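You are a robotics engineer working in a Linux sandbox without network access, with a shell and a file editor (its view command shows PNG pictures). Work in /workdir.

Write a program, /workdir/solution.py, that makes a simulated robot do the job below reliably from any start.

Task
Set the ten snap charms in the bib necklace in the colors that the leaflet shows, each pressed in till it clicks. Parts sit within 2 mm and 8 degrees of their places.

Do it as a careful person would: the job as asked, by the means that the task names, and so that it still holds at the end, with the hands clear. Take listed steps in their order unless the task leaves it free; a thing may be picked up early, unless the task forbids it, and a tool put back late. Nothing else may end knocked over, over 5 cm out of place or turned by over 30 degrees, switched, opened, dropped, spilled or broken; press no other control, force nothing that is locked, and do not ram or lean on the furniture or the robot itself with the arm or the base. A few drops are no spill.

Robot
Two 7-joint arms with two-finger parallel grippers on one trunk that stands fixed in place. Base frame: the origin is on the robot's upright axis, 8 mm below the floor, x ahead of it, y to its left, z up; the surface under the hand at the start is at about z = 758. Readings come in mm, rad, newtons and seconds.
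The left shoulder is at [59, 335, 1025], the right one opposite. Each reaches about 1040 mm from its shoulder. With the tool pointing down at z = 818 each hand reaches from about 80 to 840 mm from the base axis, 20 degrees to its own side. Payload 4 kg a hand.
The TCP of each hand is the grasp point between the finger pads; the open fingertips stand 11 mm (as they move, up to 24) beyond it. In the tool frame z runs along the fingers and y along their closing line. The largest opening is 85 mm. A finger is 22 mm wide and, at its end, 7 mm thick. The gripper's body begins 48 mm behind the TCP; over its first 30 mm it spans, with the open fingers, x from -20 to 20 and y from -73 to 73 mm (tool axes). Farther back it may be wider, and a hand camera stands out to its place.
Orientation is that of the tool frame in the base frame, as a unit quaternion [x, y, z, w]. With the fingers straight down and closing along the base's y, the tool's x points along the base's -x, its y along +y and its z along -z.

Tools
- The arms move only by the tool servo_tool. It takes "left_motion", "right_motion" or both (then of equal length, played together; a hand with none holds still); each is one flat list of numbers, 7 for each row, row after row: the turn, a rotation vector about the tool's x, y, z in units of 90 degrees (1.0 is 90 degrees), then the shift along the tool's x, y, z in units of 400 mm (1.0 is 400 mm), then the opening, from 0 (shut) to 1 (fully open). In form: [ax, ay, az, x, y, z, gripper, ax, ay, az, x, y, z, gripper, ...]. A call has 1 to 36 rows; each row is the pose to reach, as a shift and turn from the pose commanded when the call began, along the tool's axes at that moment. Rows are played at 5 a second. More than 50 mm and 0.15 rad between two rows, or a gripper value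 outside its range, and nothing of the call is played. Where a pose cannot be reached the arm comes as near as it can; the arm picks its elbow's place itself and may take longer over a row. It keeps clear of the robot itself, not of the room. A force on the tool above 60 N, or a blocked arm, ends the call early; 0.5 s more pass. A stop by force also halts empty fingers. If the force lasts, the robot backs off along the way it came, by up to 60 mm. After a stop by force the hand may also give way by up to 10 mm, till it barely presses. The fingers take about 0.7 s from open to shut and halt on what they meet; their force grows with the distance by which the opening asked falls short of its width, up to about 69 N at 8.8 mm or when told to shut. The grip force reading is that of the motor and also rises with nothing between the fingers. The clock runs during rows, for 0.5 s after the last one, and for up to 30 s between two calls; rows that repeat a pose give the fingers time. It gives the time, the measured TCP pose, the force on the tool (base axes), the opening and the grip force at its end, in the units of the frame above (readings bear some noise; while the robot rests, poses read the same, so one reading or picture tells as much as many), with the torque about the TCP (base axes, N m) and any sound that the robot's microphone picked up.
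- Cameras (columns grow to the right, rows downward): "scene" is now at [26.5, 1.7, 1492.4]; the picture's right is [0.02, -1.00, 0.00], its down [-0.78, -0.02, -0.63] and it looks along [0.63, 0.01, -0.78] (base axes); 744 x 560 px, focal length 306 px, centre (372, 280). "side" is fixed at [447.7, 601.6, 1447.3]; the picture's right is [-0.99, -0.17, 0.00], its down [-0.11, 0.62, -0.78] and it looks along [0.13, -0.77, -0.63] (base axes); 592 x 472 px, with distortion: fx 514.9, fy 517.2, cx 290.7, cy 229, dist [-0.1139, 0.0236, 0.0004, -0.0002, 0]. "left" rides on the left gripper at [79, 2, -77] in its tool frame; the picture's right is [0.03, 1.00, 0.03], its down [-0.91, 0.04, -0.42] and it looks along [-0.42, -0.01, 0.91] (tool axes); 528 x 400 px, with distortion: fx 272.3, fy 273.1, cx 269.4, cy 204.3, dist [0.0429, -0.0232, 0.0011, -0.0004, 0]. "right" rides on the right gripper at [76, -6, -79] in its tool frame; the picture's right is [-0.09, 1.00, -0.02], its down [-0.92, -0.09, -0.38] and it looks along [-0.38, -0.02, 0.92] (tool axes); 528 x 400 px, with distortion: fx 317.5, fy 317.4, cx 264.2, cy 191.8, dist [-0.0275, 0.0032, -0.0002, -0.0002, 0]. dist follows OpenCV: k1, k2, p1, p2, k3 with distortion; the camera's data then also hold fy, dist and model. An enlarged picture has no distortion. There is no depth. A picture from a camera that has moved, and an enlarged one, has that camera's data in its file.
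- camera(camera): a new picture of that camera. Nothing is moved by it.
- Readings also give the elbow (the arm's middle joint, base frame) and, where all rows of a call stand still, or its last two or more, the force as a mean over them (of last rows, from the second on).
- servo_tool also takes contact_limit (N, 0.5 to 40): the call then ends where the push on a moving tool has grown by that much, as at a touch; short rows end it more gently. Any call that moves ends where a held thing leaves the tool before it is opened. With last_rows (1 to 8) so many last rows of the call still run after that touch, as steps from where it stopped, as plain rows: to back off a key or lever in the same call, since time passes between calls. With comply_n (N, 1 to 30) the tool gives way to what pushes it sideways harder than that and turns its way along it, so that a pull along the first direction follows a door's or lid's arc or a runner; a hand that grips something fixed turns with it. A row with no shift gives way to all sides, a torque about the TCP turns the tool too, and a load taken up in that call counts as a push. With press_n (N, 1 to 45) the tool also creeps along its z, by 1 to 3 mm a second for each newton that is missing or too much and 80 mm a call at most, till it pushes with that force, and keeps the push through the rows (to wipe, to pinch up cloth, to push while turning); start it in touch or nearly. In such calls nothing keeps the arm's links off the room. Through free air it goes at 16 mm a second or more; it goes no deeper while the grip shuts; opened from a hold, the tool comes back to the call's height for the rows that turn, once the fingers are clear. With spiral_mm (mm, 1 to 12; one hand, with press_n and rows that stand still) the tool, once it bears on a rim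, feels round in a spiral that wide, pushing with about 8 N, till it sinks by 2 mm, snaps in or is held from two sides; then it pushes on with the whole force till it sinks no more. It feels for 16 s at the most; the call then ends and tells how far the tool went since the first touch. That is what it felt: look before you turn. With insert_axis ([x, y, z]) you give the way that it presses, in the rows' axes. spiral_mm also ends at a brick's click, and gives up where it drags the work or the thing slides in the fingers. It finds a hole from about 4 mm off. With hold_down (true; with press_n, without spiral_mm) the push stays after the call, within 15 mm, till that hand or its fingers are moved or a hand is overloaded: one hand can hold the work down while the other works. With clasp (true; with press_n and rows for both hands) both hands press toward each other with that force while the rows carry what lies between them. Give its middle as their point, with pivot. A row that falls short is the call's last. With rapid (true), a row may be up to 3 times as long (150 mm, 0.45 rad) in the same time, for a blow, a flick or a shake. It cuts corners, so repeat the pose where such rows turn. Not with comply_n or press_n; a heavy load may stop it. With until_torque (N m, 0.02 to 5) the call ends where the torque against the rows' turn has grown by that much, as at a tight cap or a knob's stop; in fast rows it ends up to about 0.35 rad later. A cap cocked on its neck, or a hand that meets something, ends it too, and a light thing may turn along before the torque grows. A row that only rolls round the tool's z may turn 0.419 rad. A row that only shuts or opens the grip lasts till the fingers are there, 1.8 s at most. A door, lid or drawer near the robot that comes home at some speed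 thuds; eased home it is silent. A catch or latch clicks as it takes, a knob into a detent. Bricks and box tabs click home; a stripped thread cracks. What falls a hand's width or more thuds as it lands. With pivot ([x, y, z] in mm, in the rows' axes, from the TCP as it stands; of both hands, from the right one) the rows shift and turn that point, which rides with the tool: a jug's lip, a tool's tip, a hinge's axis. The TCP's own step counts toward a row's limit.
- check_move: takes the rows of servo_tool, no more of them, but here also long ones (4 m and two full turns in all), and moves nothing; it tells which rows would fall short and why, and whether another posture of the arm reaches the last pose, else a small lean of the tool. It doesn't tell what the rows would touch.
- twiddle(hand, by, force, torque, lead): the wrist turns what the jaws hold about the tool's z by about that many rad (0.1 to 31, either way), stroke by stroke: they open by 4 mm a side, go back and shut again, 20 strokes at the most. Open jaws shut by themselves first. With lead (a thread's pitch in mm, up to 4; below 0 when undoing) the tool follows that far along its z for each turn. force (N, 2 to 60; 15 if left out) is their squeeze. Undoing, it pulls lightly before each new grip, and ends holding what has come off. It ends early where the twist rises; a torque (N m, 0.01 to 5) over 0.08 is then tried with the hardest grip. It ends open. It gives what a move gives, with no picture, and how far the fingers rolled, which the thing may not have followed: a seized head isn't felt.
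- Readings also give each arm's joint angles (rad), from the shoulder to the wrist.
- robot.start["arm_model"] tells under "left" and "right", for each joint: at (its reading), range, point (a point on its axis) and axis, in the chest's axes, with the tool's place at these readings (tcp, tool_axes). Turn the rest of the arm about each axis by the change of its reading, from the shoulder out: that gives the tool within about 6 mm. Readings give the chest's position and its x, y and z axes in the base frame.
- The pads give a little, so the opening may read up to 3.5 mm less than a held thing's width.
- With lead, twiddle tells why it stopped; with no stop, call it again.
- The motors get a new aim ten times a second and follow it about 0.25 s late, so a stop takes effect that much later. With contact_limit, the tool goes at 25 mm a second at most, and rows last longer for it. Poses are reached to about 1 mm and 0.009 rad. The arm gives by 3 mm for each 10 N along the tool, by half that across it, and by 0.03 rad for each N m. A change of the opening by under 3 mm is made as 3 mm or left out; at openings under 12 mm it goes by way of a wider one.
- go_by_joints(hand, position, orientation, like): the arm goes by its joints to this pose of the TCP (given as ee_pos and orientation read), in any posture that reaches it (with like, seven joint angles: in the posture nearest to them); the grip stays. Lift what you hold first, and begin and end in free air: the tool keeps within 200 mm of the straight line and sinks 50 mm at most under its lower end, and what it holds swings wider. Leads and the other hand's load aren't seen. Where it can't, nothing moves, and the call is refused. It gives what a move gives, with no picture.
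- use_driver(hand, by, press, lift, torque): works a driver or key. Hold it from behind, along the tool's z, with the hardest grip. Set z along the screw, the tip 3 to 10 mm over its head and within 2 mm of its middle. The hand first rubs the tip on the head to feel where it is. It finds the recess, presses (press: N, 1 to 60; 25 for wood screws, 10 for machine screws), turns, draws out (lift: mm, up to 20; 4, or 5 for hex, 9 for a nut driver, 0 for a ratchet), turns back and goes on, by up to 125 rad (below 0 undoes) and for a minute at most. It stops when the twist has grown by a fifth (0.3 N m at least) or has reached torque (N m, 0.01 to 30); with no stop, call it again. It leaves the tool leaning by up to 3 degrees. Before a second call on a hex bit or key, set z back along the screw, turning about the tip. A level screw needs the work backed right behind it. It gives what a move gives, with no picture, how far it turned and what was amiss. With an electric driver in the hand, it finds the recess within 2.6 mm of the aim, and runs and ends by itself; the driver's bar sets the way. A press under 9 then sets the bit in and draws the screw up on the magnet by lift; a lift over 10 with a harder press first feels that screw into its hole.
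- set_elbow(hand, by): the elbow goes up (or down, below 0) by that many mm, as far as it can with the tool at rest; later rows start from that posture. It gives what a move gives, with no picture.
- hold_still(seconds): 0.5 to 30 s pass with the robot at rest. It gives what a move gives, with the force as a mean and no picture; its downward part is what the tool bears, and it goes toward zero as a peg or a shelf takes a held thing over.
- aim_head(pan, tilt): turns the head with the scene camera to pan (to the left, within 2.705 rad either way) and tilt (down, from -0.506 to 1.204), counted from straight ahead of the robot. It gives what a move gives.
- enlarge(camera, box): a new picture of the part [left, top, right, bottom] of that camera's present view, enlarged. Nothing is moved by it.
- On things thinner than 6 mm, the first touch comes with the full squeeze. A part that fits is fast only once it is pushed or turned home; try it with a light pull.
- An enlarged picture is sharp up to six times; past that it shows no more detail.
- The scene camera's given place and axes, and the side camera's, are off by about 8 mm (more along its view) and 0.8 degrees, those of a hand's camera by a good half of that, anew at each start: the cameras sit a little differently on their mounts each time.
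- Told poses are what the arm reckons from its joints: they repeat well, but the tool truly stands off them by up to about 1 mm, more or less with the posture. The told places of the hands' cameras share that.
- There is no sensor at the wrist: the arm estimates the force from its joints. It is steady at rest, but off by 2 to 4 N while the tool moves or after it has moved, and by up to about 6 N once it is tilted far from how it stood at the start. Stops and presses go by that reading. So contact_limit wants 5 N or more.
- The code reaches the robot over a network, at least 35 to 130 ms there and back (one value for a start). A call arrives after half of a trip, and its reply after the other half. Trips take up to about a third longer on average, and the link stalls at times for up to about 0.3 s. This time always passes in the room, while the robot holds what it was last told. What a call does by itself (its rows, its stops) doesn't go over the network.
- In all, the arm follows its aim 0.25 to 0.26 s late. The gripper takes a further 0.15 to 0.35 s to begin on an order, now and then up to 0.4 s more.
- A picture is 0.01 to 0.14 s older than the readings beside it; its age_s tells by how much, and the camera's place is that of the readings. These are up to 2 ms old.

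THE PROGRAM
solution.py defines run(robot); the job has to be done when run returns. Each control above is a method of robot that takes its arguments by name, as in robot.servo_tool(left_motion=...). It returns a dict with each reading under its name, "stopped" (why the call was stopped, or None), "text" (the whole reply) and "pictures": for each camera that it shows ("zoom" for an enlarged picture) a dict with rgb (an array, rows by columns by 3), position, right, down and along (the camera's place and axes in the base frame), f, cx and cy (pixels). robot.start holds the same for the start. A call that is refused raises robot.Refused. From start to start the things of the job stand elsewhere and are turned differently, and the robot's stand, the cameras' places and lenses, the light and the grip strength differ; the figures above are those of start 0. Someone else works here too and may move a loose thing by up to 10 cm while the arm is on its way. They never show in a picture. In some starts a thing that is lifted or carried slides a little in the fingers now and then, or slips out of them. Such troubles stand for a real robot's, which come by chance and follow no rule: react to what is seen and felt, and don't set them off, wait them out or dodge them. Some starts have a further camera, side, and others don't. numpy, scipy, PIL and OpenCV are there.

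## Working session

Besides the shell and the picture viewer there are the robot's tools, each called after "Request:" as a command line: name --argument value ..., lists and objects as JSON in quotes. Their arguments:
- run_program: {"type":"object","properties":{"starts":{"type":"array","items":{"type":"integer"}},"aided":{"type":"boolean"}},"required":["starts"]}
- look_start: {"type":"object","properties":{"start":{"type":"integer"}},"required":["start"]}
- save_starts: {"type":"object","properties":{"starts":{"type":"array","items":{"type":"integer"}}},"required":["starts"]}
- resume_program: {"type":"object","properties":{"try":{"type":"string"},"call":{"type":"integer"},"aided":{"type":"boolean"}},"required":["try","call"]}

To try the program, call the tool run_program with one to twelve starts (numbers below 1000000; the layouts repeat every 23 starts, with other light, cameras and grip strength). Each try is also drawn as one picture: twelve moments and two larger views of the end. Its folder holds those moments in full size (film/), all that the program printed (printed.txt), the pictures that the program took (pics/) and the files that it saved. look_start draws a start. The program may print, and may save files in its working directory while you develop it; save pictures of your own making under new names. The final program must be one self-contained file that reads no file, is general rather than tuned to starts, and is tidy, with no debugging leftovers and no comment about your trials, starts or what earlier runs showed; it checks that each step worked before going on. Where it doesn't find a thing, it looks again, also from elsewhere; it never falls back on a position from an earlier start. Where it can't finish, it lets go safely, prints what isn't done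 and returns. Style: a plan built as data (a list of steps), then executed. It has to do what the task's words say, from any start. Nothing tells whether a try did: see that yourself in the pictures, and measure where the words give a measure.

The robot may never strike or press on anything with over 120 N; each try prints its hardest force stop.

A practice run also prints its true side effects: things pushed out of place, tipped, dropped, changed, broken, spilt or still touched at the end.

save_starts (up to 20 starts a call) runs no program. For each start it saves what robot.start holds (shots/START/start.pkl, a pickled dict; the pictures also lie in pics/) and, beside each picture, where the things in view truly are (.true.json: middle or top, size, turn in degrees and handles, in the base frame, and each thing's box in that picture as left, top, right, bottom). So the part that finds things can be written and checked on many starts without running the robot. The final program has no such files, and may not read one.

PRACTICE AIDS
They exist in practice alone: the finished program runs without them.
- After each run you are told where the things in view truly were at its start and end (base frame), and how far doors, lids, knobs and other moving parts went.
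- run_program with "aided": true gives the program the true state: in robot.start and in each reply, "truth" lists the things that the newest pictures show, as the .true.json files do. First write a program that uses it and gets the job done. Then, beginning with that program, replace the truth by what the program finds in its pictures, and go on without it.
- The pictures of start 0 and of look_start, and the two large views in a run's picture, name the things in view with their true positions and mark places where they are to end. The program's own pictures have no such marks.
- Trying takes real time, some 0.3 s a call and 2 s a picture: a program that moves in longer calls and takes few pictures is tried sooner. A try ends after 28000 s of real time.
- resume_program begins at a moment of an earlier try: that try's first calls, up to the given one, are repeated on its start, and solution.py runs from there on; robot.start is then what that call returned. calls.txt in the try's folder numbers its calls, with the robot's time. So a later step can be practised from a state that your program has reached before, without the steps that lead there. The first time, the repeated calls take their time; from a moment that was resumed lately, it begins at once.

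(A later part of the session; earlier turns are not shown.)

```bash
cd /workdir && cat parts/e_plans.py parts/b_things.py
```

```text
# ---------------------------------------------------------------- room for the hand

def block(xs, ys, zs):
    return np.array(list(itertools.product(xs, ys, zs)), float)


PAD_HALF = 11.0
HAND_BODY = np.vstack([block((-20, 20), (-70, -35, 0, 35, 70), (-48, -78)), block([-55], (-38, 0, 38), (-85, -120)),
                       block((60, 85), (-18, 18), [-82]), block([96], (-18, 18), [-104]),
                       block((-45, 80), (-45, 45), (-150, -190)), block((-45, 45), (-45, 45), (-250, -340))])


def fingertip(opening):
    """How far the fingertips, which swing on links, stand beyond the TCP."""
    return math.sqrt(57.15 ** 2 - (opening / 2 - 5.3) ** 2) - 32.85


def fingers(opening):
    y, z = opening / 2, fingertip(opening)
    one = np.vstack([block(np.linspace(-PAD_HALF, PAD_HALF, 5), (y, y + 7), z - np.array([0, 6, 13, 24])),
                     block((-7.5, 0, 7.5), [y + 13.5], z - np.array([6, 13, 22, 32])),
                     block((-15, 15), (y + 10, y + 29), [z - 42])])
    return np.vstack([one, one * [1, -1, 1]])


def posed(points, places, turns):
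    return places[:, None] + points @ turns.transpose(0, 2, 1)


class Scene:
    """What lies on the desk. Of the things that aren't part of the job, only the outline in `picture` is known."""

    STEP = 2.0

    def __init__(self, picture, wood, board, holder):
        self.board, self.holder, self.charms = board, holder, []
        self.eye, self.desk = picture.place, board.desk
        self.middle = np.mean([thing.centre for thing in self.bases], axis=0)
        across = np.cross(holder.centre - board.centre, UP) if holder else self.middle * [1, 1, 0]
        self.backward = unit(across * np.sign(across @ self.middle))
        self.points = grid(np.array([800.0, 0.0, self.desk]), (500, 800), self.STEP)
        rgb, self.seen = picture.sample(self.points, blur(picture.rgb, 0.7))
        tint, light = shades(rgb)[..., :2], shades(rgb)[..., 2]
        foreign = (tint @ wood < 0.55 * wood @ wood) | (angle_between(tint, wood) > 22)
        foreign |= np.abs(light - blur(light * ~foreign, 40) / (blur(~foreign, 40) + 1e-6) + 0.2) > 0.65
        foreign &= (self.points - self.middle) @ self.backward > -200
        for thing in self.bases:
            for level in np.linspace(self.desk, thing.centre[2], 3):
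                foreign &= thing.beside(self.in_line(self.points, level)) > 4
        _, holes, stats, _ = cv2.connectedComponentsWithStats(1 - morph(foreign, cv2.MORPH_CLOSE, 5), connectivity=4)
        foreign = (holes == 0) | (stats[holes, cv2.CC_STAT_AREA] < 400)
        large = morph(morph(foreign, cv2.MORPH_OPEN, 15), cv2.MORPH_DILATE, 5) & foreign
        self.gaps = self.STEP * (cv2.distanceTransform(1 - large, cv2.DIST_L2, 5)
                                 - cv2.distanceTransform(large, cv2.DIST_L2, 5))

    @property
    def bases(self):
        return [thing for thing in (self.board, self.holder) if thing]

    def in_line(self, points, level):
        """Where the head's lines of sight through the points meet a level."""
        return self.eye + (points - self.eye) * (self.eye[2] - level) / np.maximum(self.eye[2] - points[..., 2:], 50)

    def beside_clutter(self, points):
        cells = np.moveaxis((points - self.points[0, 0])[..., 1::-1], -1, 0) / self.STEP
        return map_coordinates(self.gaps, cells, order=1, mode='nearest')

    def clearances(self, points):
        """For each thing and each set of points, the least distance between them."""
        height = points[..., 2] - self.desk
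        distances = [height, prism_distance(self.beside_clutter(points) - 2.5, height - 17)]
        distances += [thing.distance(points) for thing in self.bases]
        for charm in self.charms:
            tipped, offset = norm(charm.axis[:2]), points - charm.centre
            distances.append(prism_distance(norm(offset[..., :2]) - self.board.scale * CHARM_RADIUS - 2 * tipped,
                                            offset[..., 2] - self.board.scale * CHARM_HALF - 1 - 4 * tipped))
        return np.min(distances, axis=-1)

    def intrusion(self, points):
        """How deep each set of points reaches into what the clutter may fill, if it is tall or overhangs."""
        overhang = np.interp(points[..., 2] - self.desk, [0, 35, 150, 600], [0, 35, 35, 150])
        inside = np.minimum(overhang - self.beside_clutter(points),
                            -0.7 * self.beside_clutter(self.in_line(points, self.desk)))
        return np.maximum(inside.max(-1), 0)

    def crowding(self, points, room):
        """A cost for each set of points that grows fast where it comes within a few times `room` of things."""
        return 3 * np.exp(np.minimum(-self.clearances(points) / room, 5)).sum(0) + self.intrusion(points) / 12

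    def free_spots(self, near):
        """Bare places of the desk, in line with the board and the holder; the handiest first."""
        points = self.points[::15, ::15][self.seen[::15, ::15]]
        points = points[(np.abs((points - self.middle) @ self.backward) < 70) & (norm(points - self.middle) < 400)]
        room = self.clearances(points[:, None])[1:].min(0)
        return points[np.argsort(norm(points - near) + norm(points - self.middle) / 2 + 12 * np.maximum(70 - room, 0))]


# ---------------------------------------------------------------- choosing poses

@dataclass
class Pose:
    place: np.ndarray
    axes: np.ndarray
    opening: float = 85.0
    cost: float = 0.0

    def raised(self, rise, back=0.0):
        """The pose moved up and back within the plane of the pads."""
        behind = unit(np.cross(self.axes[:, 1], UP))
        return Pose(self.place + rise * np.cross(behind, self.axes[:, 1]) + back * behind, self.axes, self.opening)


DETOUR = 6.0  # the cost of laying a charm down to take it anew


def lean_of(axis):
    """The tool's lean that sets a held charm upright; `axis` is the charm's, in the tool's axes."""
    return np.degrees(np.arctan2(axis[..., 0], -axis[..., 2]))


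def leanings(arm, point, yaws, leans, rolls=(0,)):
    return np.array([leaning(arm.bearing(point) + yaw, lean, roll) for yaw, lean, roll in block(yaws, leans, rolls)])


def awkwardness(arm, scene, places, turns):
    """A cost for each pose: how far it strains the arm's joints, and how near the hand's body comes to things."""
    return arm.model.strain(places, turns) + scene.crowding(posed(HAND_BODY, places, turns), 8.0)


def cheapest(scene, places, turns, openings, costs):
    """The pose whose cost is least once the room for the fingers is counted in."""
    best = Pose(places[0], turns[0], cost=math.inf)
    order = np.argsort(costs)
    for batch in np.array_split(order, math.ceil(len(order) / 400)):
        if costs[batch[0]] > min(best.cost, UNFIT):
            break
        for opening, extra in openings:
            totals = costs[batch] + extra + scene.crowding(posed(fingers(opening), places[batch], turns[batch]), 1.3)
            if totals.min() < best.cost:
                best = Pose(places[batch[totals.argmin()]], turns[batch[totals.argmin()]], opening, totals.min())
    return best


def setting_costs(arm, scene, socket, leans):
    """What it would cost to press a charm into the socket with each of these leans."""
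    tried = np.arange(-25, 56, 8)
    turns = leanings(arm, socket, (-40, -20, 0, 20, 40), tried)
    costs = awkwardness(arm, scene, socket + 10 * UP - 22 * turns[:, :, 2], turns).reshape(-1, len(tried)).min(0)
    return np.interp(leans, tried, costs + ((tried - 30) / 25) ** 2, left=UNFIT, right=UNFIT)


def plan_grasp(arm, scene, charm, socket, whim):
    """The best grasp of the charm, and whether the charm can go into the socket as it is then held."""
    scale = scene.board.scale
    width = 2 * scale * CHARM_RADIUS
    tip = fingertip(width)

    level = leanings(arm, charm.centre, range(-120, 121, 10), (-35, -24, -12, 0, 12, 22, 30, 38, 46, 54))
    closing = level[:, :, 1]
    square = unit(closing - np.outer(closing @ charm.axis, charm.axis))
    mend = unit(np.cross(closing, square)) * np.radians(angle_between(closing, square))[:, None]
    mended = (Rotation.from_rotvec(mend).as_matrix() @ level)[(norm(mend) > 0.01) & (norm(mend) < 0.45)]
    turns = np.concatenate([level, mended])
    axes = charm.axis @ turns
    skew, leans = np.abs(np.arcsin(np.clip(axes[:, 1], -1, 1))), lean_of(axes)
    costs = (awkwardness(arm, scene, charm.centre + 3 * UP - 21 * turns[:, :, 2], turns)
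             + (skew > 0.02) + 3 * np.sin(2 * skew) ** 2 + whim(len(turns)))

    # The pads have to bite on the metal base, as they slide off the dome, and still spare the socket under it.
    seats = block((-10.5, -9.5, -8.5, -7, -5, -2.5, 0, 2.5, 5, 7, 8.5, 9.5, 10.5), [0],
                  tip - np.array([0, 0.6, 1.2, 2, 3, 4.5, 6.5]))
    touch = seats[:, None] + scale * BASE_HALF * axes[:, None, None] * [[-1], [0], [1]]
    bite = np.minimum(PAD_HALF - np.abs(touch[..., 0]), tip - touch[..., 2]).max(-1)
    spare = scale * BASE_HALF - axes @ (seats - tip * UP).T - PAD_HALF * np.abs(axes[:, :1])
    direct = (setting_costs(arm, scene, socket, leans) + UNFIT * (skew > 0.02))[:, None] + 2 * np.exp(-spare)
    left_over = np.where(skew > 0.7, 90, np.abs(leans - np.clip(leans, -28, 50)))
    detour = (DETOUR + np.interp(left_over, [0, 35, 55, 100, 125], [0, 0.7, 4, 4.5, 9]))[:, None]
    costs = costs[:, None] + 10 * np.exp(-bite / 0.7) + np.exp(-bite / 3) + np.minimum(direct, detour)

    centres = (seats + scale * (CHARM_HALF - BASE_HALF) * axes[:, None]) * [1, 0, 1]
    places = charm.centre - centres @ turns.transpose(0, 2, 1)
    openings = [(width + 9, 0.0), (width + 6, 0.4), (width + 4, 1.3)]
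    options = []
    for straight, chosen in ((True, direct <= detour), (False, direct > detour)):
        pose = cheapest(scene, places.reshape(-1, 3), np.repeat(turns, len(seats), 0), openings[:2 + straight],
                        np.where(chosen, costs, math.inf).ravel())
        options.append((pose, straight))
    return min(options, key=lambda option: option[0].cost)


def plan_setting(arm, scene, held, socket):
    """The pose that holds the charm upright in the socket, with the opening that lets go of it there."""
    scale = scene.board.scale
    yaws = np.arange(-80, 81, 5)
    turns = leanings(arm, socket, yaws, [lean_of(held.axis)])
    places = socket + scale * CHARM_HALF * UP - turns @ held.centre
    width = 2 * scale * CHARM_RADIUS
    return cheapest(scene, places, turns, [(width + 8, 0.0), (width + 5, 0.7)],
                    awkwardness(arm, scene, places, turns) + (yaws / 50) ** 2)


def plan_laying(arm, scene, held):
    """The pose that lays the held charm on the bare desk, as nearly upright as it can, its dome toward the arm."""
    options = []
    for rank, spot in enumerate(scene.free_spots(arm.shoulder)[:3]):
        turns = leanings(arm, spot, range(-90, 91, 15), range(-35, 56, 5))
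        axes = turns @ held.axis
        places = spot + np.outer(scene.board.scale * rest_height(axes) + 1, UP) - turns @ held.centre
        drop = np.maximum(scene.desk + 2.5 - posed(fingers(20), places, turns)[..., 2].min(1), 0)
        places += np.outer(drop, UP)
        costs = (np.interp(angle_between(axes, UP), [0, 10, 20, 35, 45, 58, 70, 90, 108, 123],
                           [0, 0.3, 1, 1, 2.5, 8, 6, 5, 6, 13])
                 + 1.5 * (norm(axes[:, :2]) + axes[:, :2] @ unit((spot - arm.shoulder)[:2]))
                 + (drop / 4) ** 2 + 0.3 * rank)
        options.append(cheapest(scene, places, turns, [(arm.width + 7, 0.0)],
                                costs + awkwardness(arm, scene, places, turns)))
    return min(options, key=lambda pose: pose.cost)


def viewpoints(arm, point, turns, below, distance):
    """Places from which the hand's camera has the point `below` degrees off the tool's axis, toward the fingers."""
    return point - turns @ (arm.eye + distance * turn('y', -below) @ UP)


def plan_views(arm, scene, point, whim):
    """Three poses that show the point unhidden and from different sides; the first two make a good pair."""
    turns = leanings(arm, point, [0], (5, 18, 32, 48), (-100, -65, 0, 65, 100))
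    places = np.concatenate([viewpoints(arm, point, turns, below, 255) for below in (12, 30, 43)])
    turns = np.tile(turns, (3, 1, 1))
    sights = unit(places + turns @ arm.eye - point)
    hidden = scene.clearances(point + sights[:, None] * np.arange(14, 80, 6)[:, None])[1:].min(0)
    costs = (awkwardness(arm, scene, places, turns) + 3 * scene.crowding(posed(fingers(85), places, turns), 12.0)
             + scene.intrusion(posed(HAND_BODY, places, turns)) / 4 + (np.maximum(8 - hidden, 0) / 4) ** 2
             + ((angle_between(sights, UP) - 48) / 20) ** 2 + whim(len(turns)))
    alike = np.interp(angle_between(sights[:, None], sights), [0, 25, 50, 90], [30, 5, 1.8, 0.2])
    pair = list(np.unravel_index((costs[:, None] + costs + alike).argmin(), alike.shape))
    return [Pose(places[k], turns[k], cost=costs[k]) for k in pair + [(costs + alike[pair].sum(0)).argmin()]
            if costs[k] < UNFIT / 2]


def plan_route(arm, scene, goal):
    """Poses that lead to the goal: straight, or over and around things; the wrist turns the way it has room."""
    easy = Rotation.from_matrix(leaning(arm.bearing((arm.place + goal.place) / 2), 20))
    first, last = (easy.inv() * Rotation.from_matrix([arm.axes, goal.axes])).as_rotvec()
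    shares = np.clip(np.linspace(-0.5, 1.5, 25), 0, 1)[:, None]
    bulge = np.minimum(2 - np.abs(np.linspace(-2, 2, 25)), 1)[:, None]
    turns = (easy * Rotation.from_rotvec(first + shares * (last - first))).as_matrix()
    line = arm.place + shares * (goal.place - arm.place)
    hand = np.vstack([fingers(arm.width)[::4], fingers(goal.opening)[::4], HAND_BODY])
    routes = []
    for rise, back in itertools.product((0, 35, 80), (0, 60, 140)):
        places = line + bulge * (rise * UP + back * unit((arm.shoulder - line) * [1, 1, 0]))
        risk = scene.crowding(posed(hand, places, turns), 9.0)
        stops = slice(6, None, 6) if rise or back else slice(12 if norm(last - first) > 1.5 else 24, None, 12)
        cost = risk[6:19].max() + risk.mean() + (rise + back) / 80 + arm.model.strain(places[stops], turns[stops]).max()
        routes.append((cost, [Pose(*pose, goal.opening) for pose in zip(places[stops], turns[stops])]))
    return min(routes, key=lambda route: route[0])[1]


# ---------------------------------------------------------------- the things of the job
# Sizes in mm, for a set of scale 1; the real scale is measured on the necklace.

ROWS = (4, 3, 2, 1)
LATTICE = 33.2 * np.array([[k - (count - 1) / 2, (count - 3) * math.sqrt(0.75), 0.0]
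                           for count in ROWS for k in range(count)])
BOARD_HALF, BOARD_MIDDLE, BOARD_HEIGHT = np.array([91.8, 99.5]), np.array([0.0, 16.0]), 25.9
PLATE_HEIGHT, RING_HEIGHT, RING_RADIUS = 12.3, 18.0, 8.5

# A charm is a stud under a metal base under a coloured cap. Its centre is halfway up base and cap.
CHARM_RADIUS, CHARM_HALF, BASE_HALF, STUD_LENGTH, STUD_RADIUS = 9.0, 5.75, 1.7, 3.7, 2.7
CAP_PROFILE = np.array([[8.75, -2.6], [8.65, 2.0], [7.75, 3.45], [5.4, 4.8], [2.7, 5.45], [0.0, 5.7]])
STEADY_TILTS = (0, 31, 90, 180)


def box_distance(local, half):
    beyond = np.abs(local[..., :2]) - half
    return norm(np.maximum(beyond, 0)) + np.minimum(beyond.max(-1), 0)


def prism_distance(beside, above):
    return np.hypot(np.maximum(beside, 0), np.maximum(above, 0)) + np.minimum(np.maximum(beside, above), 0)


@dataclass
class Board:
    """The necklace on its board; `centre` is the top of the middle socket, +y points to the chain."""
    centre: np.ndarray
    yaw: float
    scale: float

    @property
    def sockets(self):
        return self.centre + self.scale * LATTICE @ turn('z', self.yaw).T

    @property
    def holes(self):
        """Where the sockets appear to be in pictures: just under their chamfers."""
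        return self.sockets - 1.4 * UP

    @property
    def desk(self):
        return self.centre[2] - BOARD_HEIGHT * self.scale

    def beside(self, points):
        local = ((points - self.centre) @ turn('z', self.yaw))[..., :2]
        return box_distance(local - self.scale * BOARD_MIDDLE, self.scale * BOARD_HALF)

    def distance(self, points):
        return prism_distance(self.beside(points), points[..., 2] - self.centre[2])


@dataclass
class Holder:
    """The white plate with two rows of five rings; `centre` lies on the plate's top."""
    centre: np.ndarray
    yaw: float
    half: np.ndarray

    def beside(self, points):
        return box_distance((points - self.centre) @ turn('z', self.yaw), self.half)

    def distance(self, points):
        local = (points - self.centre) @ turn('z', self.yaw)
        pitch = 0.4 * self.half[0]
        along = local[..., 0] - pitch * np.clip(np.round(local[..., 0] / pitch), -2, 2)
        ring = np.hypot(along, np.abs(local[..., 1]) - self.half[1] / 2) - RING_RADIUS
        return np.minimum(prism_distance(box_distance(local, self.half), local[..., 2]),
                          prism_distance(ring, local[..., 2] - (RING_HEIGHT - PLATE_HEIGHT)))


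@dataclass
class Charm:
    """`axis` points from the stud to the dome; `trust` tells how well pictures support it; `fast` if it is set."""
    colour: str
    centre: np.ndarray
    axis: np.ndarray
    trust: float = 1.0
    fast: bool = False

    def covers(self, place, within):
        return norm((self.centre - place)[:2]) < within


def rest_height(axes):
    """How high the centres of charms with these axes are when they lie on something flat."""
    tipped, upright = norm(axes[..., :2]), axes[..., 2]
    return np.maximum(CHARM_RADIUS * tipped + CHARM_HALF * np.abs(upright),
                      STUD_RADIUS * tipped + (CHARM_HALF + STUD_LENGTH) * upright)


def floor_under(points, board, holder):
    level = np.where(board.beside(points) < 1, board.centre[2] - STUD_LENGTH * board.scale, board.desk)
    return np.where(holder.beside(points) < 1, holder.centre[2] + 1, level) if holder else level
```

```bash
cd /workdir && cat dev/trace.py dev/lays.py dev/grips.py; python dev/lays.py 23 | head -60
```

```text
# ================================================================ development trace
import pickle, time, traceback
from dataclasses import asdict
_run = run
def run(robot):
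    np.set_printoptions(precision=1, suppress=True, linewidth=250)
    out = open('log.txt', 'w'); G = globals(); st = dict(t=0, n=0, truth=[], job=None, pics=0); dump = []
    def log(*a): print('%4d %5.0f' % (st['n'], st['t']), *a, file=out); out.flush()
    class Spy:
        start = robot.start; Refused = robot.Refused
        def __getattr__(self, name):
            def call(**kw):
                st['n'] += 1
                r = getattr(robot, name)(**kw)
                st['t'] = r.get('time', st['t'])
                if name == 'enlarge': st['truth'] = r.get('truth') or []; st['pics'] += 1
                if r.get('stopped'): log('  STOP', r['stopped'][:110])
                if r.get('heard'): log('  HEARD', r['heard'])
                if name == 'go_by_joints': log('  joints', kw['hand'])
                return r
            return call
    def true(c):
        ts = [t for t in st['truth'] if t['name'] == 'snap charm']
        if not ts: return ''
        t = min(ts, key=lambda t: norm(np.array(t['centre']) - c.centre))
        return 'err %s T%d' % (c.centre - 1.85 * c.axis - t['centre'], t['tilt'])
    def ch(c): return '%s %s tilt %.0f az %.0f tr %.2f' % (c.colour, c.centre, angle_between(c.axis, UP), heading(c.axis), c.trust)
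    def po(p): return 'cost %.1f lean %.0f yaw %.0f side %.0f open %.0f' % (p.cost, lean_of(UP @ p.axes), heading(np.cross(UP, p.axes[:, 1])), np.degrees(np.arcsin(p.axes[2, 1])), p.opening)
    def wrap(owner, name, after=None, before=None):
        f = owner[name] if isinstance(owner, dict) else getattr(owner, name)
        def g(*a, **k):
            if before: before(*a)
            r = f(*a, **k)
            if after: after(r, *a)
            return r
        if isinstance(owner, dict): owner[name] = g
        else:
            setattr(owner, name, g)
            for s in PLAN: s.actions = [g if x is f else x for x in s.actions]
    def keep(tag, s, c):
        im = np.ascontiguousarray(np.clip(s.picture.rgb, 0, 255).astype(np.uint8))
        o, rim = outlines(s.picture, c.centre[None], c.axis[None], s.scale)
        cv2.polylines(im, np.round(o).astype(np.int32), True, (0, 255, 0), 1); cv2.polylines(im, np.round(rim).astype(np.int32), False, (0, 0, 255), 1)
        dump.append((st['n'], tag, cv2.imencode('.jpg', im)[1]))
    def init(self, *a): Exception.__init__(self, *a); log('SETBACK', *a)
    Setback.__init__ = init
    wrap(Job, 'perform', before=lambda j, s: (st.update(job=j), log('STEP', s.aim, j.colours[s.socket] if s.socket is not None else '')))
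    wrap(Job, 'survey', lambda r, j: log('survey', j.board.centre, '%.1f %.3f' % (j.board.yaw, j.board.scale), j.scene.holder and j.scene.holder.centre, ' '.join('%s%d,%d:%.2f' % (c.colour[:2], *c.centre[:2], c.trust) for c in j.scene.charms if not c.fast)))
    wrap(Job, 'read_leaflet', lambda r, j: log('leaflet', j.colours))
    wrap(G, 'calibrate', lambda r, *a: log('calib', len(a[0]), r[0] * [1, 1, 1, 57, 57, 57], r[1].centre, '%.3f rms %.2f' % (r[1].scale, r[2])))
    wrap(Job, 'choose_charm', lambda r, j: log('choose', ch(j.charm)))
    cases = []
    def case(kind, cam, ps, **k):
        j = st['job']; cases.append(dict(kind=kind, n=st['n'], idx=[p.idx for p in ps], fix=cam.fix, gains=cam.gains, wood=cam.wood, board=asdict(j.board), holder=j.scene.holder and asdict(j.scene.holder), **k))
    def fitted(r, ss, near, *a):
        if len(ss) == 1: return
        j = st['job']; log('fit', j.arm.side, len(ss), ch(r), true(r)); [keep('fit', s, r) for s in ss]
        case('fit', j.arm.camera, [s.picture for s in ss], near=near, colour=j.charm.colour, truth=min([t for t in st['truth'] if t['name'] == 'snap charm'], key=lambda t: norm(t['centre'] - r.centre), default=None))
    wrap(G, 'fit_charm', fitted)
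    wrap(Camera, 'shoot', lambda r, *a: setattr(r, 'idx', st['pics'] - 1) or setattr(r, 'truth', st['truth']))
    wrap(Scene, '__init__', lambda r, s, p, *a: st.update(wide=p))
    wrap(Job, 'note_charms', lambda r, j, cam, p: case('spot' if cam is j.head else 'handspot', cam, [p, st['wide']], truth=[t for t in p.truth if t['name'] == 'snap charm']))
    def crashy(a):
        def g(j):
            try: return a(j)
            except (ValueError, cv2.error): log('CRASH', traceback.format_exc()[-600:]); raise
            except robot.Refused as e: log('SETBACK refused', e); raise
        return g
    wrap(Sight, 'refind', lambda r, s, c: (log('refind', r.centre - c.centre, '%.2f' % r.trust, true(r)), keep('held' if st['job'].held else 'pre', s, r)))
    wrap(Job, 'pick_up', lambda r, j: log('held', r, j.held.centre, 'lam %.0f w %.1f' % (lean_of(j.held.axis), j.arm.width - 18 * j.board.scale)), before=lambda j: st.update(show=True))
    wrap(G, 'plan_grasp', lambda r, *a: st.pop('show', None) and log('grasp', a[0].side, r[1], po(r[0]), (a[2].centre - r[0].place) @ r[0].axes, 'clear', np.sort(a[1].clearances(posed(fingers(r[0].opening), r[0].place[None], r[0].axes[None]))[:, 0])[:2]))
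    wrap(G, 'plan_setting', lambda r, *a: log('seat', po(r)))
    wrap(G, 'plan_laying', lambda r, a, s, h: log('lay', po(r), r.place, 'tilt %.0f' % angle_between(r.axes @ h.axis, UP)))
    wrap(G, 'plan_views', lambda r, *a: log('views', ['%.1f' % p.cost for p in r]))
    wrap(Job, 'lower', lambda r, j, p, rs: log('  lower', rs[-1], j.arm.place - p.raised(rs[-1]).place))
    def push0(j, p): st['push'] = (p, j.arm.force, [])
    def push1(r, j, p): log('push', j.socket not in j.empty, ' '.join(st.pop('push')[2]))
    wrap(Job, 'push', push1, push0)
    def play(r, a, *x):
        if 'push' in st:
            p, f, l = st['push']; l.append('%.1f/%.1f:%.0f/%.0f' % (a.place[2] - p.place[2], norm((a.place - p.place)[:2]), a.force[2] - f[2], norm((a.force - f)[:2])))
    wrap(Arm, 'play', play)
    for s in PLAN: s.actions = [crashy(a) for a in s.actions]
    t0 = time.process_time()
    try: _run(Spy())
    except Exception: log('CRASH', traceback.format_exc()); raise
    finally:
        j = st['job']
        log('END empty', j.empty, 'cpu %.0f' % (time.process_time() - t0), 'pics', st['pics'])
        ts = [t for t in st['truth'] if t['name'] == 'snap charm']
        if ts: log('TRUE', ' '.join('%.1f/%.1f/%d' % (norm((t['centre'] - j.board.sockets)[:, :2]).min(), t['centre'][2] - j.board.centre[2], t['tilt']) for t in ts))
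        pickle.dump(dump, open('dump.pkl', 'wb')); pickle.dump(cases, open('cases.pkl', 'wb'))
import sys,glob,re,numpy as np
np.set_printoptions(precision=0,suppress=True)
vec=lambda s:np.array([float(v) for v in s.split()])
for run in sys.argv[1:]:
  for d in sorted(glob.glob(f'/workdir/runs/{int(run):03d}_*')):
    L=open(d+'/log.txt').read().split('\n')
    for i,l in enumerate(L):
        if ' lay ' in l:
            fit=[x for x in L[:i] if ' fit ' in x][-1]; held=[x for x in L[:i] if ' held ' in x and 'lam' in x][-1]
            t=int(re.search(r'tilt (\d+)',fit)[1]); T=re.search(r' T(\d+)',fit)
            if T and abs(t-int(T[1]))>12: continue
            nx=[x for x in L[i:] if ' fit ' in x][:1]
            if not nx: continue
            print(d.split('start')[1],l.split()[0],'was',t,re.search(r'\[.*lam \S+',held)[0],re.sub(r' side.*\]','',l[l.index('lean'):]),'->',re.search(r'tilt.*tr \S+',nx[0])[0],nx[0].split()[-1],'moved',vec(re.search(r'\[(.*?)\]',nx[0])[1])-vec(re.search(r'\[(.*?)\]',l)[1]))
import sys,glob,re,numpy as np
rows=[]
for run in sys.argv[1:]:
  for d in sorted(glob.glob(f'/workdir/runs/{int(run):03d}_*')):
    L=open(d+'/log.txt').read().split('\n')
    for i,l in enumerate(L):
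        if ' grasp ' in l:
            fit=[x for x in L[:i] if ' fit ' in x][-1]
            out=''
            ref=''
            for x in L[i+1:i+8]:
                if 'refind' in x and not ref: ref=x
                if ' held ' in x or 'SETBACK' in x: out=x; break
            e=re.search(r'err (\[.*?\]) T(\d+)',ref or fit)
            g=re.search(r'grasp (\w)\w+ (\w)\w+ cost (\S+) lean (\S+) yaw \S+ side (\S+) open \d+ (\[.*?\])',l)
            t=re.search(r'tilt (\d+)',fit).group(1)
            rows.append((int(t),d.split('start')[1],l.split()[0],*g.groups(),e and e.groups(),re.sub(r'\[.*\]','',out[11:70])))
seen=0
for r in sorted(rows):
    if r[0]==0 and 'held' in r[-1]:
        seen+=1
        if seen%6: continue
    print(*r)
13 187 was 180 [-10.4  -0.   24.2] lam -126 lean -20 yaw -12 tilt 106 -> tilt 180 az -180 tr 0.85 T180 moved [-21.   6. -25.]
13 215 was 180 [-10.3   0.   22.4] lam -126 lean -20 yaw -88 tilt 106 -> tilt 180 az -180 tr 0.86 T180 moved [ -4.  20. -24.]
13 241 was 180 [ 9.1 -0.  24.3] lam 145 lean 40 yaw 47 tilt 105 -> tilt 180 az -180 tr 0.86 T180 moved [ 23.  19. -22.]
13 262 was 180 [10.2  0.  24.8] lam 145 lean 40 yaw 47 tilt 105 -> tilt 180 az -180 tr 0.85 T180 moved [ 18.  17. -22.]
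13 284 was 180 [ 8.6 -0.  23.4] lam 145 lean 40 yaw 47 tilt 105 -> tilt 180 az -180 tr 0.85 T180 moved [ 18.  19. -23.]
13 314 was 180 [10.1 -0.  24.5] lam 145 lean 40 yaw 47 tilt 105 -> tilt 180 az -180 tr 0.85 T180 moved [ 19.  21. -22.]
13 335 was 180 [10.   0.  24.9] lam 145 lean 40 yaw 47 tilt 105 -> tilt 180 az -180 tr 0.84 T180 moved [ 20.  17. -22.]
13 356 was 180 [ 9.1  0.  23.4] lam 145 lean 40 yaw 47 tilt 105 -> tilt 180 az -180 tr 0.85 T180 moved [ 20.  18. -22.]
13 377 was 180 [ 9.7 -0.  24.7] lam 145 lean 40 yaw 47 tilt 105 -> tilt 180 az -180 tr 0.86 T180 moved [ 14.  18. -22.]
13 401 was 180 [ 9.5  0.  24.1] lam 145 lean 40 yaw 47 tilt 105 -> tilt 180 az -180 tr 0.84 T180 moved [ 20.  22. -23.]
13 434 was 180 [ 9.5 -0.  24.4] lam 145 lean 40 yaw 78 tilt 105 -> tilt 180 az -180 tr 0.83 T180 moved [  3.  44. -24.]
13 460 was 180 [ 9.4 -0.  24.7] lam 145 lean 40 yaw 78 tilt 105 -> tilt 180 az -180 tr 0.86 T180 moved [  7.  26. -24.]
13 486 was 180 [10.1 -0.  24.3] lam 145 lean 40 yaw 78 tilt 105 -> tilt 180 az -180 tr 0.84 T180 moved [ 10.  28. -24.]
13 533 was 180 [-10.9   0.   22.5] lam -126 lean -20 yaw -88 tilt 106 -> tilt 180 az -180 tr 0.85 T180 moved [ -2.  20. -23.]
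13 575 was 180 [ 9.  -0.  24.6] lam 145 lean 40 yaw 78 tilt 105 -> tilt 180 az -180 tr 0.85 T180 moved [  5.  33. -24.]
13 601 was 180 [ 9.7  0.  24.5] lam 145 lean 40 yaw 78 tilt 105 -> tilt 180 az -180 tr 0.84 T180 moved [  3.  23. -24.]
13 624 was 180 [ 9.4 -0.  24.2] lam 145 lean 40 yaw 78 tilt 105 -> tilt 180 az -180 tr 0.83 T180 moved [  4.  32. -24.]
13 648 was 180 [ 9.4  0.  25.1] lam 145 lean 40 yaw 78 tilt 105 -> tilt 180 az -180 tr 0.85 T180 moved [  8.  28. -24.]
13 680 was 180 [ 9.4  0.  25.1] lam 145 lean 40 yaw 78 tilt 105 -> tilt 180 az -180 tr 0.87 T180 moved [  5.  30. -23.]
13 707 was 180 [ 8.8  0.  25. ] lam 146 lean 40 yaw 78 tilt 106 -> tilt 180 az -180 tr 0.84 T180 moved [  6.  22. -24.]
13 731 was 180 [ 8.5 -0.  24.4] lam 145 lean 40 yaw 78 tilt 105 -> tilt 180 az -180 tr 0.85 T180 moved [  4.  31. -24.]
13 756 was 180 [ 9.8  0.  25. ] lam 145 lean 40 yaw 78 tilt 105 -> tilt 180 az -180 tr 0.85 T180 moved [  5.  26. -24.]
13 778 was 180 [ 9.5 -0.  25. ] lam 145 lean 40 yaw 78 tilt 105 -> tilt 180 az -180 tr 0.84 T180 moved [  6.  22. -24.]
13 808 was 180 [ 9.7  0.  24.4] lam 145 lean 40 yaw 78 tilt 105 -> tilt 31 az 84 tr 0.88 T31 moved [  8.  20. -18.]
17 138 was 180 [-9.2 -0.  24. ] lam -126 lean -20 yaw -6 tilt 106 -> tilt 180 az -180 tr 0.79 T180 moved [-26.   3. -25.]
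17 163 was 180 [-10.8   0.   22.2] lam -126 lean -20 yaw -83 tilt 106 -> tilt 90 az 94 tr 0.80 T90 moved [  2.  13. -19.]
17 191 was 90 [ 6.5 -0.  18.1] lam 90 lean 0 yaw 82 tilt 90 -> tilt 90 az 81 tr 0.80 T90 moved [  1.   6. -19.]
17 216 was 89 [ 6.6 -0.  19.6] lam 89 lean 0 yaw 82 tilt 89 -> tilt 90 az 80 tr 0.81 T90 moved [  1.   7. -20.]
17 238 was 90 [ 7.2 -0.  19.4] lam 90 lean 0 yaw 82 tilt 90 -> tilt 91 az 82 tr 0.81 T90 moved [  1.   8. -20.]
17 268 was 90 [ 6.9 -0.  17.9] lam 89 lean 0 yaw 82 tilt 89 -> tilt 90 az 82 tr 0.81 T90 moved [  0.   8. -18.]
17 289 was 90 [ 6.5 -0.  18.1] lam 89 lean 0 yaw 82 tilt 89 -> tilt 91 az 82 tr 0.80 T90 moved [  1.   6. -18.]
17 310 was 89 [ 6.7 -0.  17.7] lam 90 lean 0 yaw 82 tilt 90 -> tilt 90 az 81 tr 0.80 T90 moved [  1.   8. -18.]
17 334 was 90 [ 6.6  0.  19.2] lam 90 lean 0 yaw 82 tilt 90 -> tilt 90 az 81 tr 0.81 T90 moved [  2.   6. -20.]
17 381 was 87 [ 7.  -0.  19.8] lam 87 lean -5 yaw -98 tilt 92 -> tilt 91 az -99 tr 0.82 T90 moved [ -1.  -4. -21.]
17 408 was 91 [10.7 -0.  18.2] lam 67 lean 25 yaw 67 tilt 42 -> tilt 31 az -144 tr 0.99 T31 moved [  0.   7. -19.]
18 162 was 90 [ 4.9 -0.  19.7] lam 78 lean 40 yaw 98 tilt 38 -> tilt 0 az 0 tr 0.95 T0 moved [ -0.   3. -17.]
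18 358 was 180 [ 9.5  0.  23.2] lam 145 lean 40 yaw 94 tilt 105 -> tilt 30 az -61 tr 0.80 T31 moved [  5.  -3. -18.]
18 407 was 180 [ 0.2  0.  26.8] lam 145 lean 45 yaw 102 tilt 100 -> tilt 180 az -180 tr 0.89 T180 moved [ -7.  28. -24.]
18 434 was 180 [ 8.4  0.  22.9] lam 145 lean 40 yaw 102 tilt 105 -> tilt 135 az 120 tr 0.53 T90 moved [ -6.  15. -19.]
18 455 was 91 [-4.5  0.  20.7] lam 102 lean 55 yaw 102 tilt 47 -> tilt 0 az 0 tr 0.97 T0 moved [ -1.   6. -16.]
22 382 was 90 [-7.8  0.  18.9] lam -44 lean -10 yaw -2 tilt 34 -> tilt 0 az 0 tr 0.89 T0 moved [ -6.  -0. -19.]
```

```bash
cd /workdir && cat parts/0_doc.py parts/a_core.py
```

```text
"""Sets ten snap charms in a bib necklace, in the colours and the order that the leaflet shows.

The head's camera reads the leaflet and surveys the desk; a hand's camera measures each charm and socket.
A charm that lies on its side or upside down is turned over on a bare part of the desk first.
Lengths are in mm, angles in degrees and forces in newtons; places are in the base frame.
"""
import contextlib
import copy
import itertools
import math
from dataclasses import dataclass

import cv2
import numpy as np
from scipy.ndimage import gaussian_filter, map_coordinates
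from scipy.optimize import least_squares, linear_sum_assignment
from scipy.spatial.transform import Rotation

UP = np.array([0.0, 0.0, 1.0])
UNFIT = 40.0  # the cost from which a pose is ruled out


# ---------------------------------------------------------------- geometry

def unit(v):
    return v / np.maximum(np.linalg.norm(v, axis=-1, keepdims=True), 1e-9)


def norm(v):
    return np.linalg.norm(v, axis=-1)


def turn(axis, degrees):
    return Rotation.from_euler(axis, degrees, degrees=True).as_matrix()


def heading(v):
    return math.degrees(math.atan2(v[1], v[0]))


def angle_between(a, b):
    return np.degrees(np.arccos(np.clip(np.sum(unit(a) * unit(b), -1), -1, 1)))


def circle(count):
    angles = np.arange(count) * 2 * math.pi / count
    return np.stack([np.cos(angles), np.sin(angles)], -1)


def leaning(yaw, lean, roll=0.0):
    """Tool axes: fingers down, tipped toward `yaw` by `lean`, camera uppermost before the roll."""
    return turn('z', yaw) @ turn('y', -lean) @ np.diag([1.0, -1.0, -1.0]) @ turn('z', roll)


class Setback(Exception):
    """A step did not work out; it may be tried again after a new look."""


# ---------------------------------------------------------------- cameras

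class Picture:
    """A picture with its camera's pose, corrected by `fix` (shift and turn in the camera's axes)."""

    def __init__(self, data, fix, gains=1.0):
        self.raw = np.asarray(data['rgb'])
        self.rgb = (self.raw * gains).astype(np.float32)
        self.size = np.array(self.raw.shape[1::-1])
        self.f = data['f']
        self.middle = np.array([data['cx'], data['cy']]) - 0.5
        self.told = np.array(data['position']), np.array([data['right'], data['down'], data['along']]).T
        self.correct(fix)

    def correct(self, fix):
        place, axes = self.told
        self.place = place + axes @ fix[:3]
        self.axes = axes @ Rotation.from_rotvec(fix[3:]).as_matrix()

    def around(self, point, margin):
        """The part of the picture that lies within `margin` mm of the point."""
        low, high = (np.clip(self.pixel(point) + reach * self.per_mm(point), 0, self.size).astype(int)
                     for reach in (-margin, margin))
        part, window = copy.copy(self), np.s_[low[1]:high[1], low[0]:high[0]]
        part.raw, part.rgb, part.size, part.middle = self.raw[window], self.rgb[window], high - low, self.middle - low
        return part

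    def pixel(self, points):
        local = (points - self.place) @ self.axes
        return self.middle + self.f * local[..., :2] / np.maximum(local[..., 2:], 1.0)

    def per_mm(self, point):
        depth = max((point - self.place) @ self.axes[:, 2], 1.0)
        return float(self.f / depth * math.sqrt(norm(point - self.place) / depth))

    def ray(self, pixels):
        flat = (pixels - self.middle) / self.f
        return unit(flat @ self.axes[:, :2].T + self.axes[:, 2])

    def on_level(self, pixels, z):
        ray = self.ray(pixels)
        return self.place + ray * (z - self.place[2]) / np.minimum(ray[..., 2:], -0.05)

    def shows(self, pixels, margin=0):
        return np.all((pixels >= margin) & (pixels <= self.size - 1 - margin), -1)

    def sample(self, points, layer=None):
        """The picture's values at a 2-d array of points, and which of them are in view."""
        pixels = self.pixel(points).astype(np.float32)
        layer = self.rgb if layer is None else layer
        return cv2.remap(layer, pixels, None, cv2.INTER_LINEAR, borderMode=cv2.BORDER_REPLICATE), self.shows(pixels)


class Camera:
    """Takes enlarged pictures of given places. `pose` tells where the camera now is."""

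    def __init__(self, robot, name, pose):
        self.robot, self.name, self.pose = robot, name, pose
        self.lens = robot.start['pictures'][name]
        self.fix = np.zeros(6)
        self.gains = np.ones(3)
        self.wood = None

    def frame(self):
        place, axes = self.pose()
        return Picture(dict(self.lens, position=place, right=axes[:, 0], down=axes[:, 1], along=axes[:, 2]), self.fix)

    def shoot(self, points, margin):
        """A picture that holds the points and `margin` mm around them, as far as the view allows."""
        frame = self.frame()
        points = np.atleast_2d(points)
        pixels = frame.pixel(points)
        pad = margin * frame.f / np.maximum((points - frame.place) @ frame.axes[:, 2:], 1.0)
        low, high = (pixels - pad).min(0), (pixels + pad).max(0)
        size = np.floor(frame.size * np.clip(((high - low) / frame.size).max(), 1 / 6, 1))
        corner = np.clip(np.round((low + high - size) / 2), 0, frame.size - size)
        reply = self.robot.enlarge(camera=self.name, box=[int(v) for v in (*corner, *(corner + size))])
        return Picture(reply['pictures']['zoom'], self.fix, self.gains)

    def adapt(self, pictures, board):
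        """Learns the camera's colour cast from the board in the first picture, and the desk's tint from all."""
        gains = white_balance(pictures[0], board)
        self.gains = self.gains * gains
        for picture in pictures:
            picture.rgb *= gains
        self.wood = desk_tint(pictures, np.append(board.centre[:2], board.desk), (170, 380))


class Head(Camera):
    def __init__(self, robot):
        super().__init__(robot, 'scene', lambda: Picture(self.lens, np.zeros(6)).told)
        pan, tilt = robot.start['head pan, tilt']
        self.aims = itertools.cycle([(pan + 0.3, tilt - 0.1), (pan - 0.3, tilt - 0.1), (pan, tilt)])

    def aim_anew(self):
        pan, tilt = next(self.aims)
        self.robot.aim_head(pan=pan, tilt=tilt)
        self.lens = self.robot.camera(camera='scene')['pictures']['scene']


# ---------------------------------------------------------------- arms

class Kinematics:
    """The arm's model, for many poses at once."""

    EASY = np.array([0.0, 0.6, 0.0, 1.4, 0.0, 0.8, 0.0])

    def __init__(self, start, side):
        model = start['arm_model'][side]
        origin, chest = np.array(start['chest position']), np.array(start['chest axes'])
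        self.at = np.array(model['at'])
        self.low, self.high = np.array(model['range']).T
        self.points = origin + np.vstack([model['point'], model['tcp']]) @ chest
        self.axes = unit(np.array(model['axis']) @ chest)
        self.tool = Rotation.from_matrix((np.array(model['tool_axes']) @ chest).T).as_matrix()

    def forward(self, joints):
        turned = np.tile(np.eye(3), (len(joints), 1, 1))
        points, axes = [np.tile(self.points[0], (len(joints), 1))], []
        for k, axis in enumerate(self.axes):
            axes.append(turned @ axis)
            turned = turned @ Rotation.from_rotvec(np.outer(joints[:, k] - self.at[k], axis)).as_matrix()
            points.append(points[-1] + turned @ (self.points[k + 1] - self.points[k]))
        return points[-1], turned @ self.tool, np.stack(points[:-1], 1), np.stack(axes, 1)

    def solve(self, places, turns, rounds=40):
        """Joint angles, well inside their ranges, for these poses; and which poses they do reach."""
        joints = np.tile(self.EASY, (len(places), 1))
        middle, half = (self.low + self.high) / 2, (self.high - self.low) / 2
        for k in range(rounds):
            place, turned, points, axes = self.forward(joints)
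            miss = np.hstack([(places - place) / 300,
                              Rotation.from_matrix(turns @ turned.transpose(0, 2, 1)).as_rotvec()])
            effect = np.concatenate([np.cross(axes, place[:, None] - points) / 300, axes], 2)
            jacobian = effect.transpose(0, 2, 1)
            inverse = effect @ np.linalg.inv(jacobian @ effect + 0.003 * np.eye(6))
            relax = -0.3 * ((joints - middle) / half) ** 3 * (k < rounds - 10)
            step = relax + (inverse @ (miss[..., None] - jacobian @ relax[..., None]))[..., 0]
            step *= 0.4 / np.maximum(np.abs(step).max(1, keepdims=True), 0.4)
            joints = np.clip(joints + step, self.low + 0.2, self.high - 0.2)
        return joints, norm(miss) < 0.003

    def strain(self, places, turns):
        """A cost for each pose that grows as joints near their ends."""
        joints, reached = self.solve(places, turns)
        used = (2 * joints - self.low - self.high) / (self.high - self.low)
        return np.sum(6 * used ** 6 + 0.4 * used ** 2, 1) + UNFIT * ~reached


class Arm:
    def __init__(self, robot, side):
        self.robot, self.side = robot, side
        self.model = Kinematics(robot.start, side)
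        self.shoulder = self.model.points[1]
        self.clicks = 0
        self.read(robot.start)
        self.opening = min(self.width, 85.0)
        place, axes = Picture(robot.start['pictures'][side], np.zeros(6)).told
        self.eye, eye_axes = (place - self.place) @ self.axes, self.axes.T @ axes
        self.camera = Camera(robot, side, lambda: (self.place + self.axes @ self.eye, self.axes @ eye_axes))
        outward = np.sign(self.shoulder[1])
        self.rest = self.shoulder + [290.0, 90.0 * outward, 30.0], leaning(17 * outward, 10)

    def read(self, reply):
        self.place = np.array(reply[self.side + '_ee_pos'])
        self.axes = Rotation.from_quat(reply[self.side + '_orientation']).as_matrix()
        self.width = reply[self.side + '_grip_width']
        self.force = np.array(reply.get(self.side + '_mean force', reply[self.side + '_ft_force']))
        self.joints = np.array(reply[self.side + '_joint angles'])
        self.stopped = reply.get('stopped')
        self.clicks += any(word in str(reply.get('heard')) for word in ('snap', 'click'))

    def bearing(self, point):
        return heading(point - self.shoulder)

    def play(self, shift, spin=np.zeros(3), step=45.0, wait=1, **options):
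        """Shifts and turns the commanded pose in its own axes, then holds it for `wait` rows."""
        count = min(36 - wait, max(1, math.ceil(norm(shift) / step), math.ceil(norm(spin) / 0.14)))
        shares = [k / count for k in range(1, count + 1)] + [1.0] * wait
        rows = [float(v) for share in shares
                for v in (*(share * spin / (math.pi / 2)), *(share * shift / 400), self.opening / 85)]
        self.read(self.robot.servo_tool(**{self.side + '_motion': rows}, **options))

    def move(self, place, axes, **options):
        """Goes straight toward the pose, reckoned from where the tool is, so that earlier errors drop out."""
        self.play((place - self.place) @ self.axes, Rotation.from_matrix(self.axes.T @ axes).as_rotvec(), **options)

    def grip(self, opening):
        self.opening = opening
        self.play(np.zeros(3), wait=5)

    def holds(self):
        return self.width > self.opening + 0.9

    def is_at(self, place, axes, within):
        twist = Rotation.from_matrix(self.axes.T @ axes).magnitude()
        return norm(place - self.place) < within and twist < max(0.015, within / 100)

    def relax(self):
        """Goes by the joints, through free air, to the pose of rest and into an easy posture."""
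        place, axes = self.rest
        (joints,), _ = self.model.solve(place[None], axes[None])
        if self.is_at(place, axes, 30) and np.abs(joints - self.joints).max() < 0.6:
            return
        try:
            self.read(self.robot.go_by_joints(hand=self.side, position=place.tolist(), like=joints.tolist(),
                                              orientation=Rotation.from_matrix(axes).as_quat().tolist()))
        except self.robot.Refused:
            self.move(place, self.axes)
```

```bash
cd /workdir && grep -h "push" runs/023_*/log.txt | cut -c1-200 | head -24; grep -c "push False" runs/023_*/log.txt; grep -h refind runs/023_*/log.txt | awk '{for(i=1;i<=NF;i++) if($i ~ /^[01]\.[0-9][0-9]$/) print $i}' | sort -n | head -12 | tr '\n' ' '; sed -n '/^ 3[0-9][0-9] /p' runs/023_start18/log.txt | cut -c1-190 | head -50
```

```text
  82   124 push True 2.9/0.2:7/2 2.8/0.2:10/1 2.7/0.4:14/1 2.0/0.7:18/1 2.0/0.4:3/3
 118   179 push True 1.7/0.2:4/1 1.6/0.1:8/1 1.5/0.3:11/0 0.5/0.5:14/0 0.5/0.2:2/0
 162   243 push True 0.9/0.7:4/1 0.7/0.5:7/1 0.5/0.4:10/1 0.4/0.3:14/1 -0.7/0.3:17/1 -0.4/0.5:2/1
 869  1444 push True 0.9/0.5:6/1 0.7/0.4:14/1 -0.1/0.1:20/1 -0.1/0.1:2/1
 903  1496 push True 1.7/0.5:4/2 1.7/0.3:8/1 1.6/0.1:12/1 0.6/0.4:15/1 0.6/0.4:1/3
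 938  1548 push True 1.4/0.9:4/2 1.3/0.7:8/1 1.3/0.5:11/0 0.1/0.3:14/1 0.1/0.4:2/2
 976  1606 push True 1.6/0.3:6/3 1.5/0.6:9/0 1.4/0.6:13/1 0.4/0.6:16/2 0.4/0.3:4/2
1011  1659 push True 1.4/0.2:4/2 1.3/0.1:8/1 1.2/0.4:12/1 0.2/0.3:15/0 0.2/0.1:2/3
1040  1703 push True 1.7/0.4:5/1 1.6/0.2:9/1 1.6/0.2:13/1 0.6/0.4:16/1 0.6/0.5:3/3
1078  1766 push True 1.7/0.2:6/1 1.6/0.0:10/0 1.5/0.1:15/1 0.6/0.6:17/1 0.6/0.2:3/1
  82   133 push True 2.0/0.6:3/3 1.9/0.6:6/5 1.9/0.3:9/2 0.9/0.8:13/1 0.9/0.6:-0/2
 113   187 push True 1.2/0.6:6/2 1.1/0.4:10/0 0.1/0.1:15/2 0.1/0.3:3/1
 441   769 push True 2.2/0.5:4/1 2.1/0.4:8/1 1.9/0.5:11/2 1.7/0.4:13/2 0.8/0.3:16/1 0.7/0.1:-0/5
 481   837 push True 0.4/0.4:4/1 0.3/0.8:10/1 0.2/0.8:14/1 -0.8/0.6:18/1 -0.8/0.6:1/3
 516   894 push True 2.1/0.3:6/3 2.0/0.3:9/2 1.9/0.1:13/1 1.2/0.6:16/1 1.2/0.3:2/1
 547   949 push True 0.5/0.6:4/1 0.3/0.7:10/0 -0.9/0.2:15/1 -0.9/0.4:3/1
 580  1004 push True 2.3/0.5:4/4 2.2/0.2:8/2 2.2/0.3:11/1 0.9/0.5:14/2 1.0/0.2:0/2
 614  1066 push True 2.1/0.5:6/0 2.0/0.4:11/1 2.0/0.2:15/1 0.9/0.4:21/2 0.9/0.2:5/1
 650  1127 push True 0.6/0.6:5/2 0.5/0.6:11/2 -0.7/0.6:16/1 -0.7/0.5:3/1
 685  1182 push True 1.8/0.3:6/3 1.7/0.1:10/1 1.6/0.3:14/0 0.7/0.5:17/2 0.7/0.2:3/1
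  97   148 push True 1.3/0.7:4/4 1.2/0.6:8/3 1.1/0.2:11/1 0.3/0.2:12/1 0.3/0.3:-0/3
 133   206 push True 2.1/0.1:8/3 2.0/0.1:14/2 0.8/0.6:18/1 0.8/0.4:4/1
 193   304 push True 2.2/0.7:3/2 2.1/0.5:8/1 2.0/0.6:13/1 0.8/0.3:17/1 0.8/0.4:1/1
 230   362 push True 1.3/0.5:3/2 1.2/0.4:8/2 1.1/0.5:13/2 -0.0/0.5:16/2 -0.0/0.7:2/2
runs/023_start13/log.txt:0
runs/023_start17/log.txt:0
runs/023_start18/log.txt:0
runs/023_start22/log.txt:0
0.00 0.05 0.57 0.60 0.66 0.66 0.66 0.67 0.69 0.69 0.70 0.71  300   471 STEP set the charm in socket 7 blue
 307   479 survey [584.9  69.3 769.4] 278.9 1.055 [574.1 243.9 754.3] pi700,296:0.98 ye580,222:0.93 pi515,318:0.91 pi628,185:0.86 pi772,542:0.63 ye774,522:0.60
 313   479 choose pink [515.3 318.2 747.7] tilt 180 az -180 tr 0.91
 313   479 views ['0.4', '0.4', '2.4']
 321   496 fit left 2 pink [515.5 319.2 748. ] tilt 180 az -180 tr 0.86 err [ 0.5  0.2 -1.1] T180
 324   504 fit left 3 pink [515.5 319.3 748. ] tilt 180 az -180 tr 0.85 err [ 0.5  0.3 -1.2] T180
 324   504 grasp left False cost 11.2 lean -35 yaw -92 side 0 open 28 [ 9.5  0.  24.6] clear [ 5.9 25.1]
 327   512 refind [-6.8  3.   4. ] 0.05 err [-81.3 -21.6   2.8] T180
 327   512 SETBACK the charm is no longer where it was
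 335   521 survey [584.9  69.3 769.4] 278.9 1.055 [574.2 244.  754.3] pi700,296:0.98 ye580,222:0.93 pi589,342:0.91 pi628,185:0.85 pi771,542:0.63 ye773,521:0.60
 341   521 choose pink [589.2 343.  748. ] tilt 180 az -180 tr 0.91
 341   521 views ['2.7', '0.7', '1.2']
 349   543 fit left 2 pink [589.7 344.  748.1] tilt 180 az -180 tr 0.86 err [-0.3 -0.  -1. ] T180
 351   546 fit left 3 pink [589.6 343.9 748.4] tilt 180 az -180 tr 0.86 err [-0.4 -0.1 -0.8] T180
 351   546 grasp left False cost 11.5 lean -35 yaw -119 side 0 open 28 [ 9.5 -0.  23.1] clear [ 5.  21.7]
 353   549 refind [-0.1  0.5  0.5] 0.85 err [-0.5  0.4 -0.3] T180
 356   553   lower 0 [ 0.1  0.  -0.1]
 358   556 held False [ 9.5  0.  23.2] lam 145 w -0.1
 358   556 lay cost 9.8 lean 40 yaw 94 side 0 open 26 [511.7 347.9 770.1] tilt 105
 363   568   lower 0 [-0.3 -0.6  0.6]
 365   570 views ['1.4', '1.5', '3.4']
 371   580 fit left 2 pink [517.  344.7 752. ] tilt 30 az -61 tr 0.80 err [ 0.5 -0.5 -0.6] T31
 374   587 fit left 3 pink [517.  344.7 752.2] tilt 29 az -60 tr 0.83 err [ 0.5 -0.5 -0.4] T31
 374   587 SETBACK the charm has another colour
 379   602   joints left
 382   602 survey [584.8  69.3 769.4] 278.9 1.055 [574.2 243.9 754.3] pi700,296:0.98 pi516,343:0.97 ye580,222:0.94 pi628,185:0.86 ye774,523:0.59 ye778,510:0.53
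 388   602 choose pink [628.9 185.6 749.4] tilt 180 az -180 tr 0.86
 388   602 views ['1.4', '0.8', '3.9']
 396   624 fit left 2 pink [630.9 186.1 747.5] tilt 180 az -180 tr 0.88 err [ 0.9  0.1 -1.6] T180
 399   629 fit left 3 pink [630.9 186.1 747.7] tilt 180 az -180 tr 0.77 err [ 0.9  0.1 -1.5] T180
 399   629 grasp left False cost 13.8 lean -35 yaw 95 side 0 open 28 [-0. -0. 27.] clear [2.1 3.1]
```

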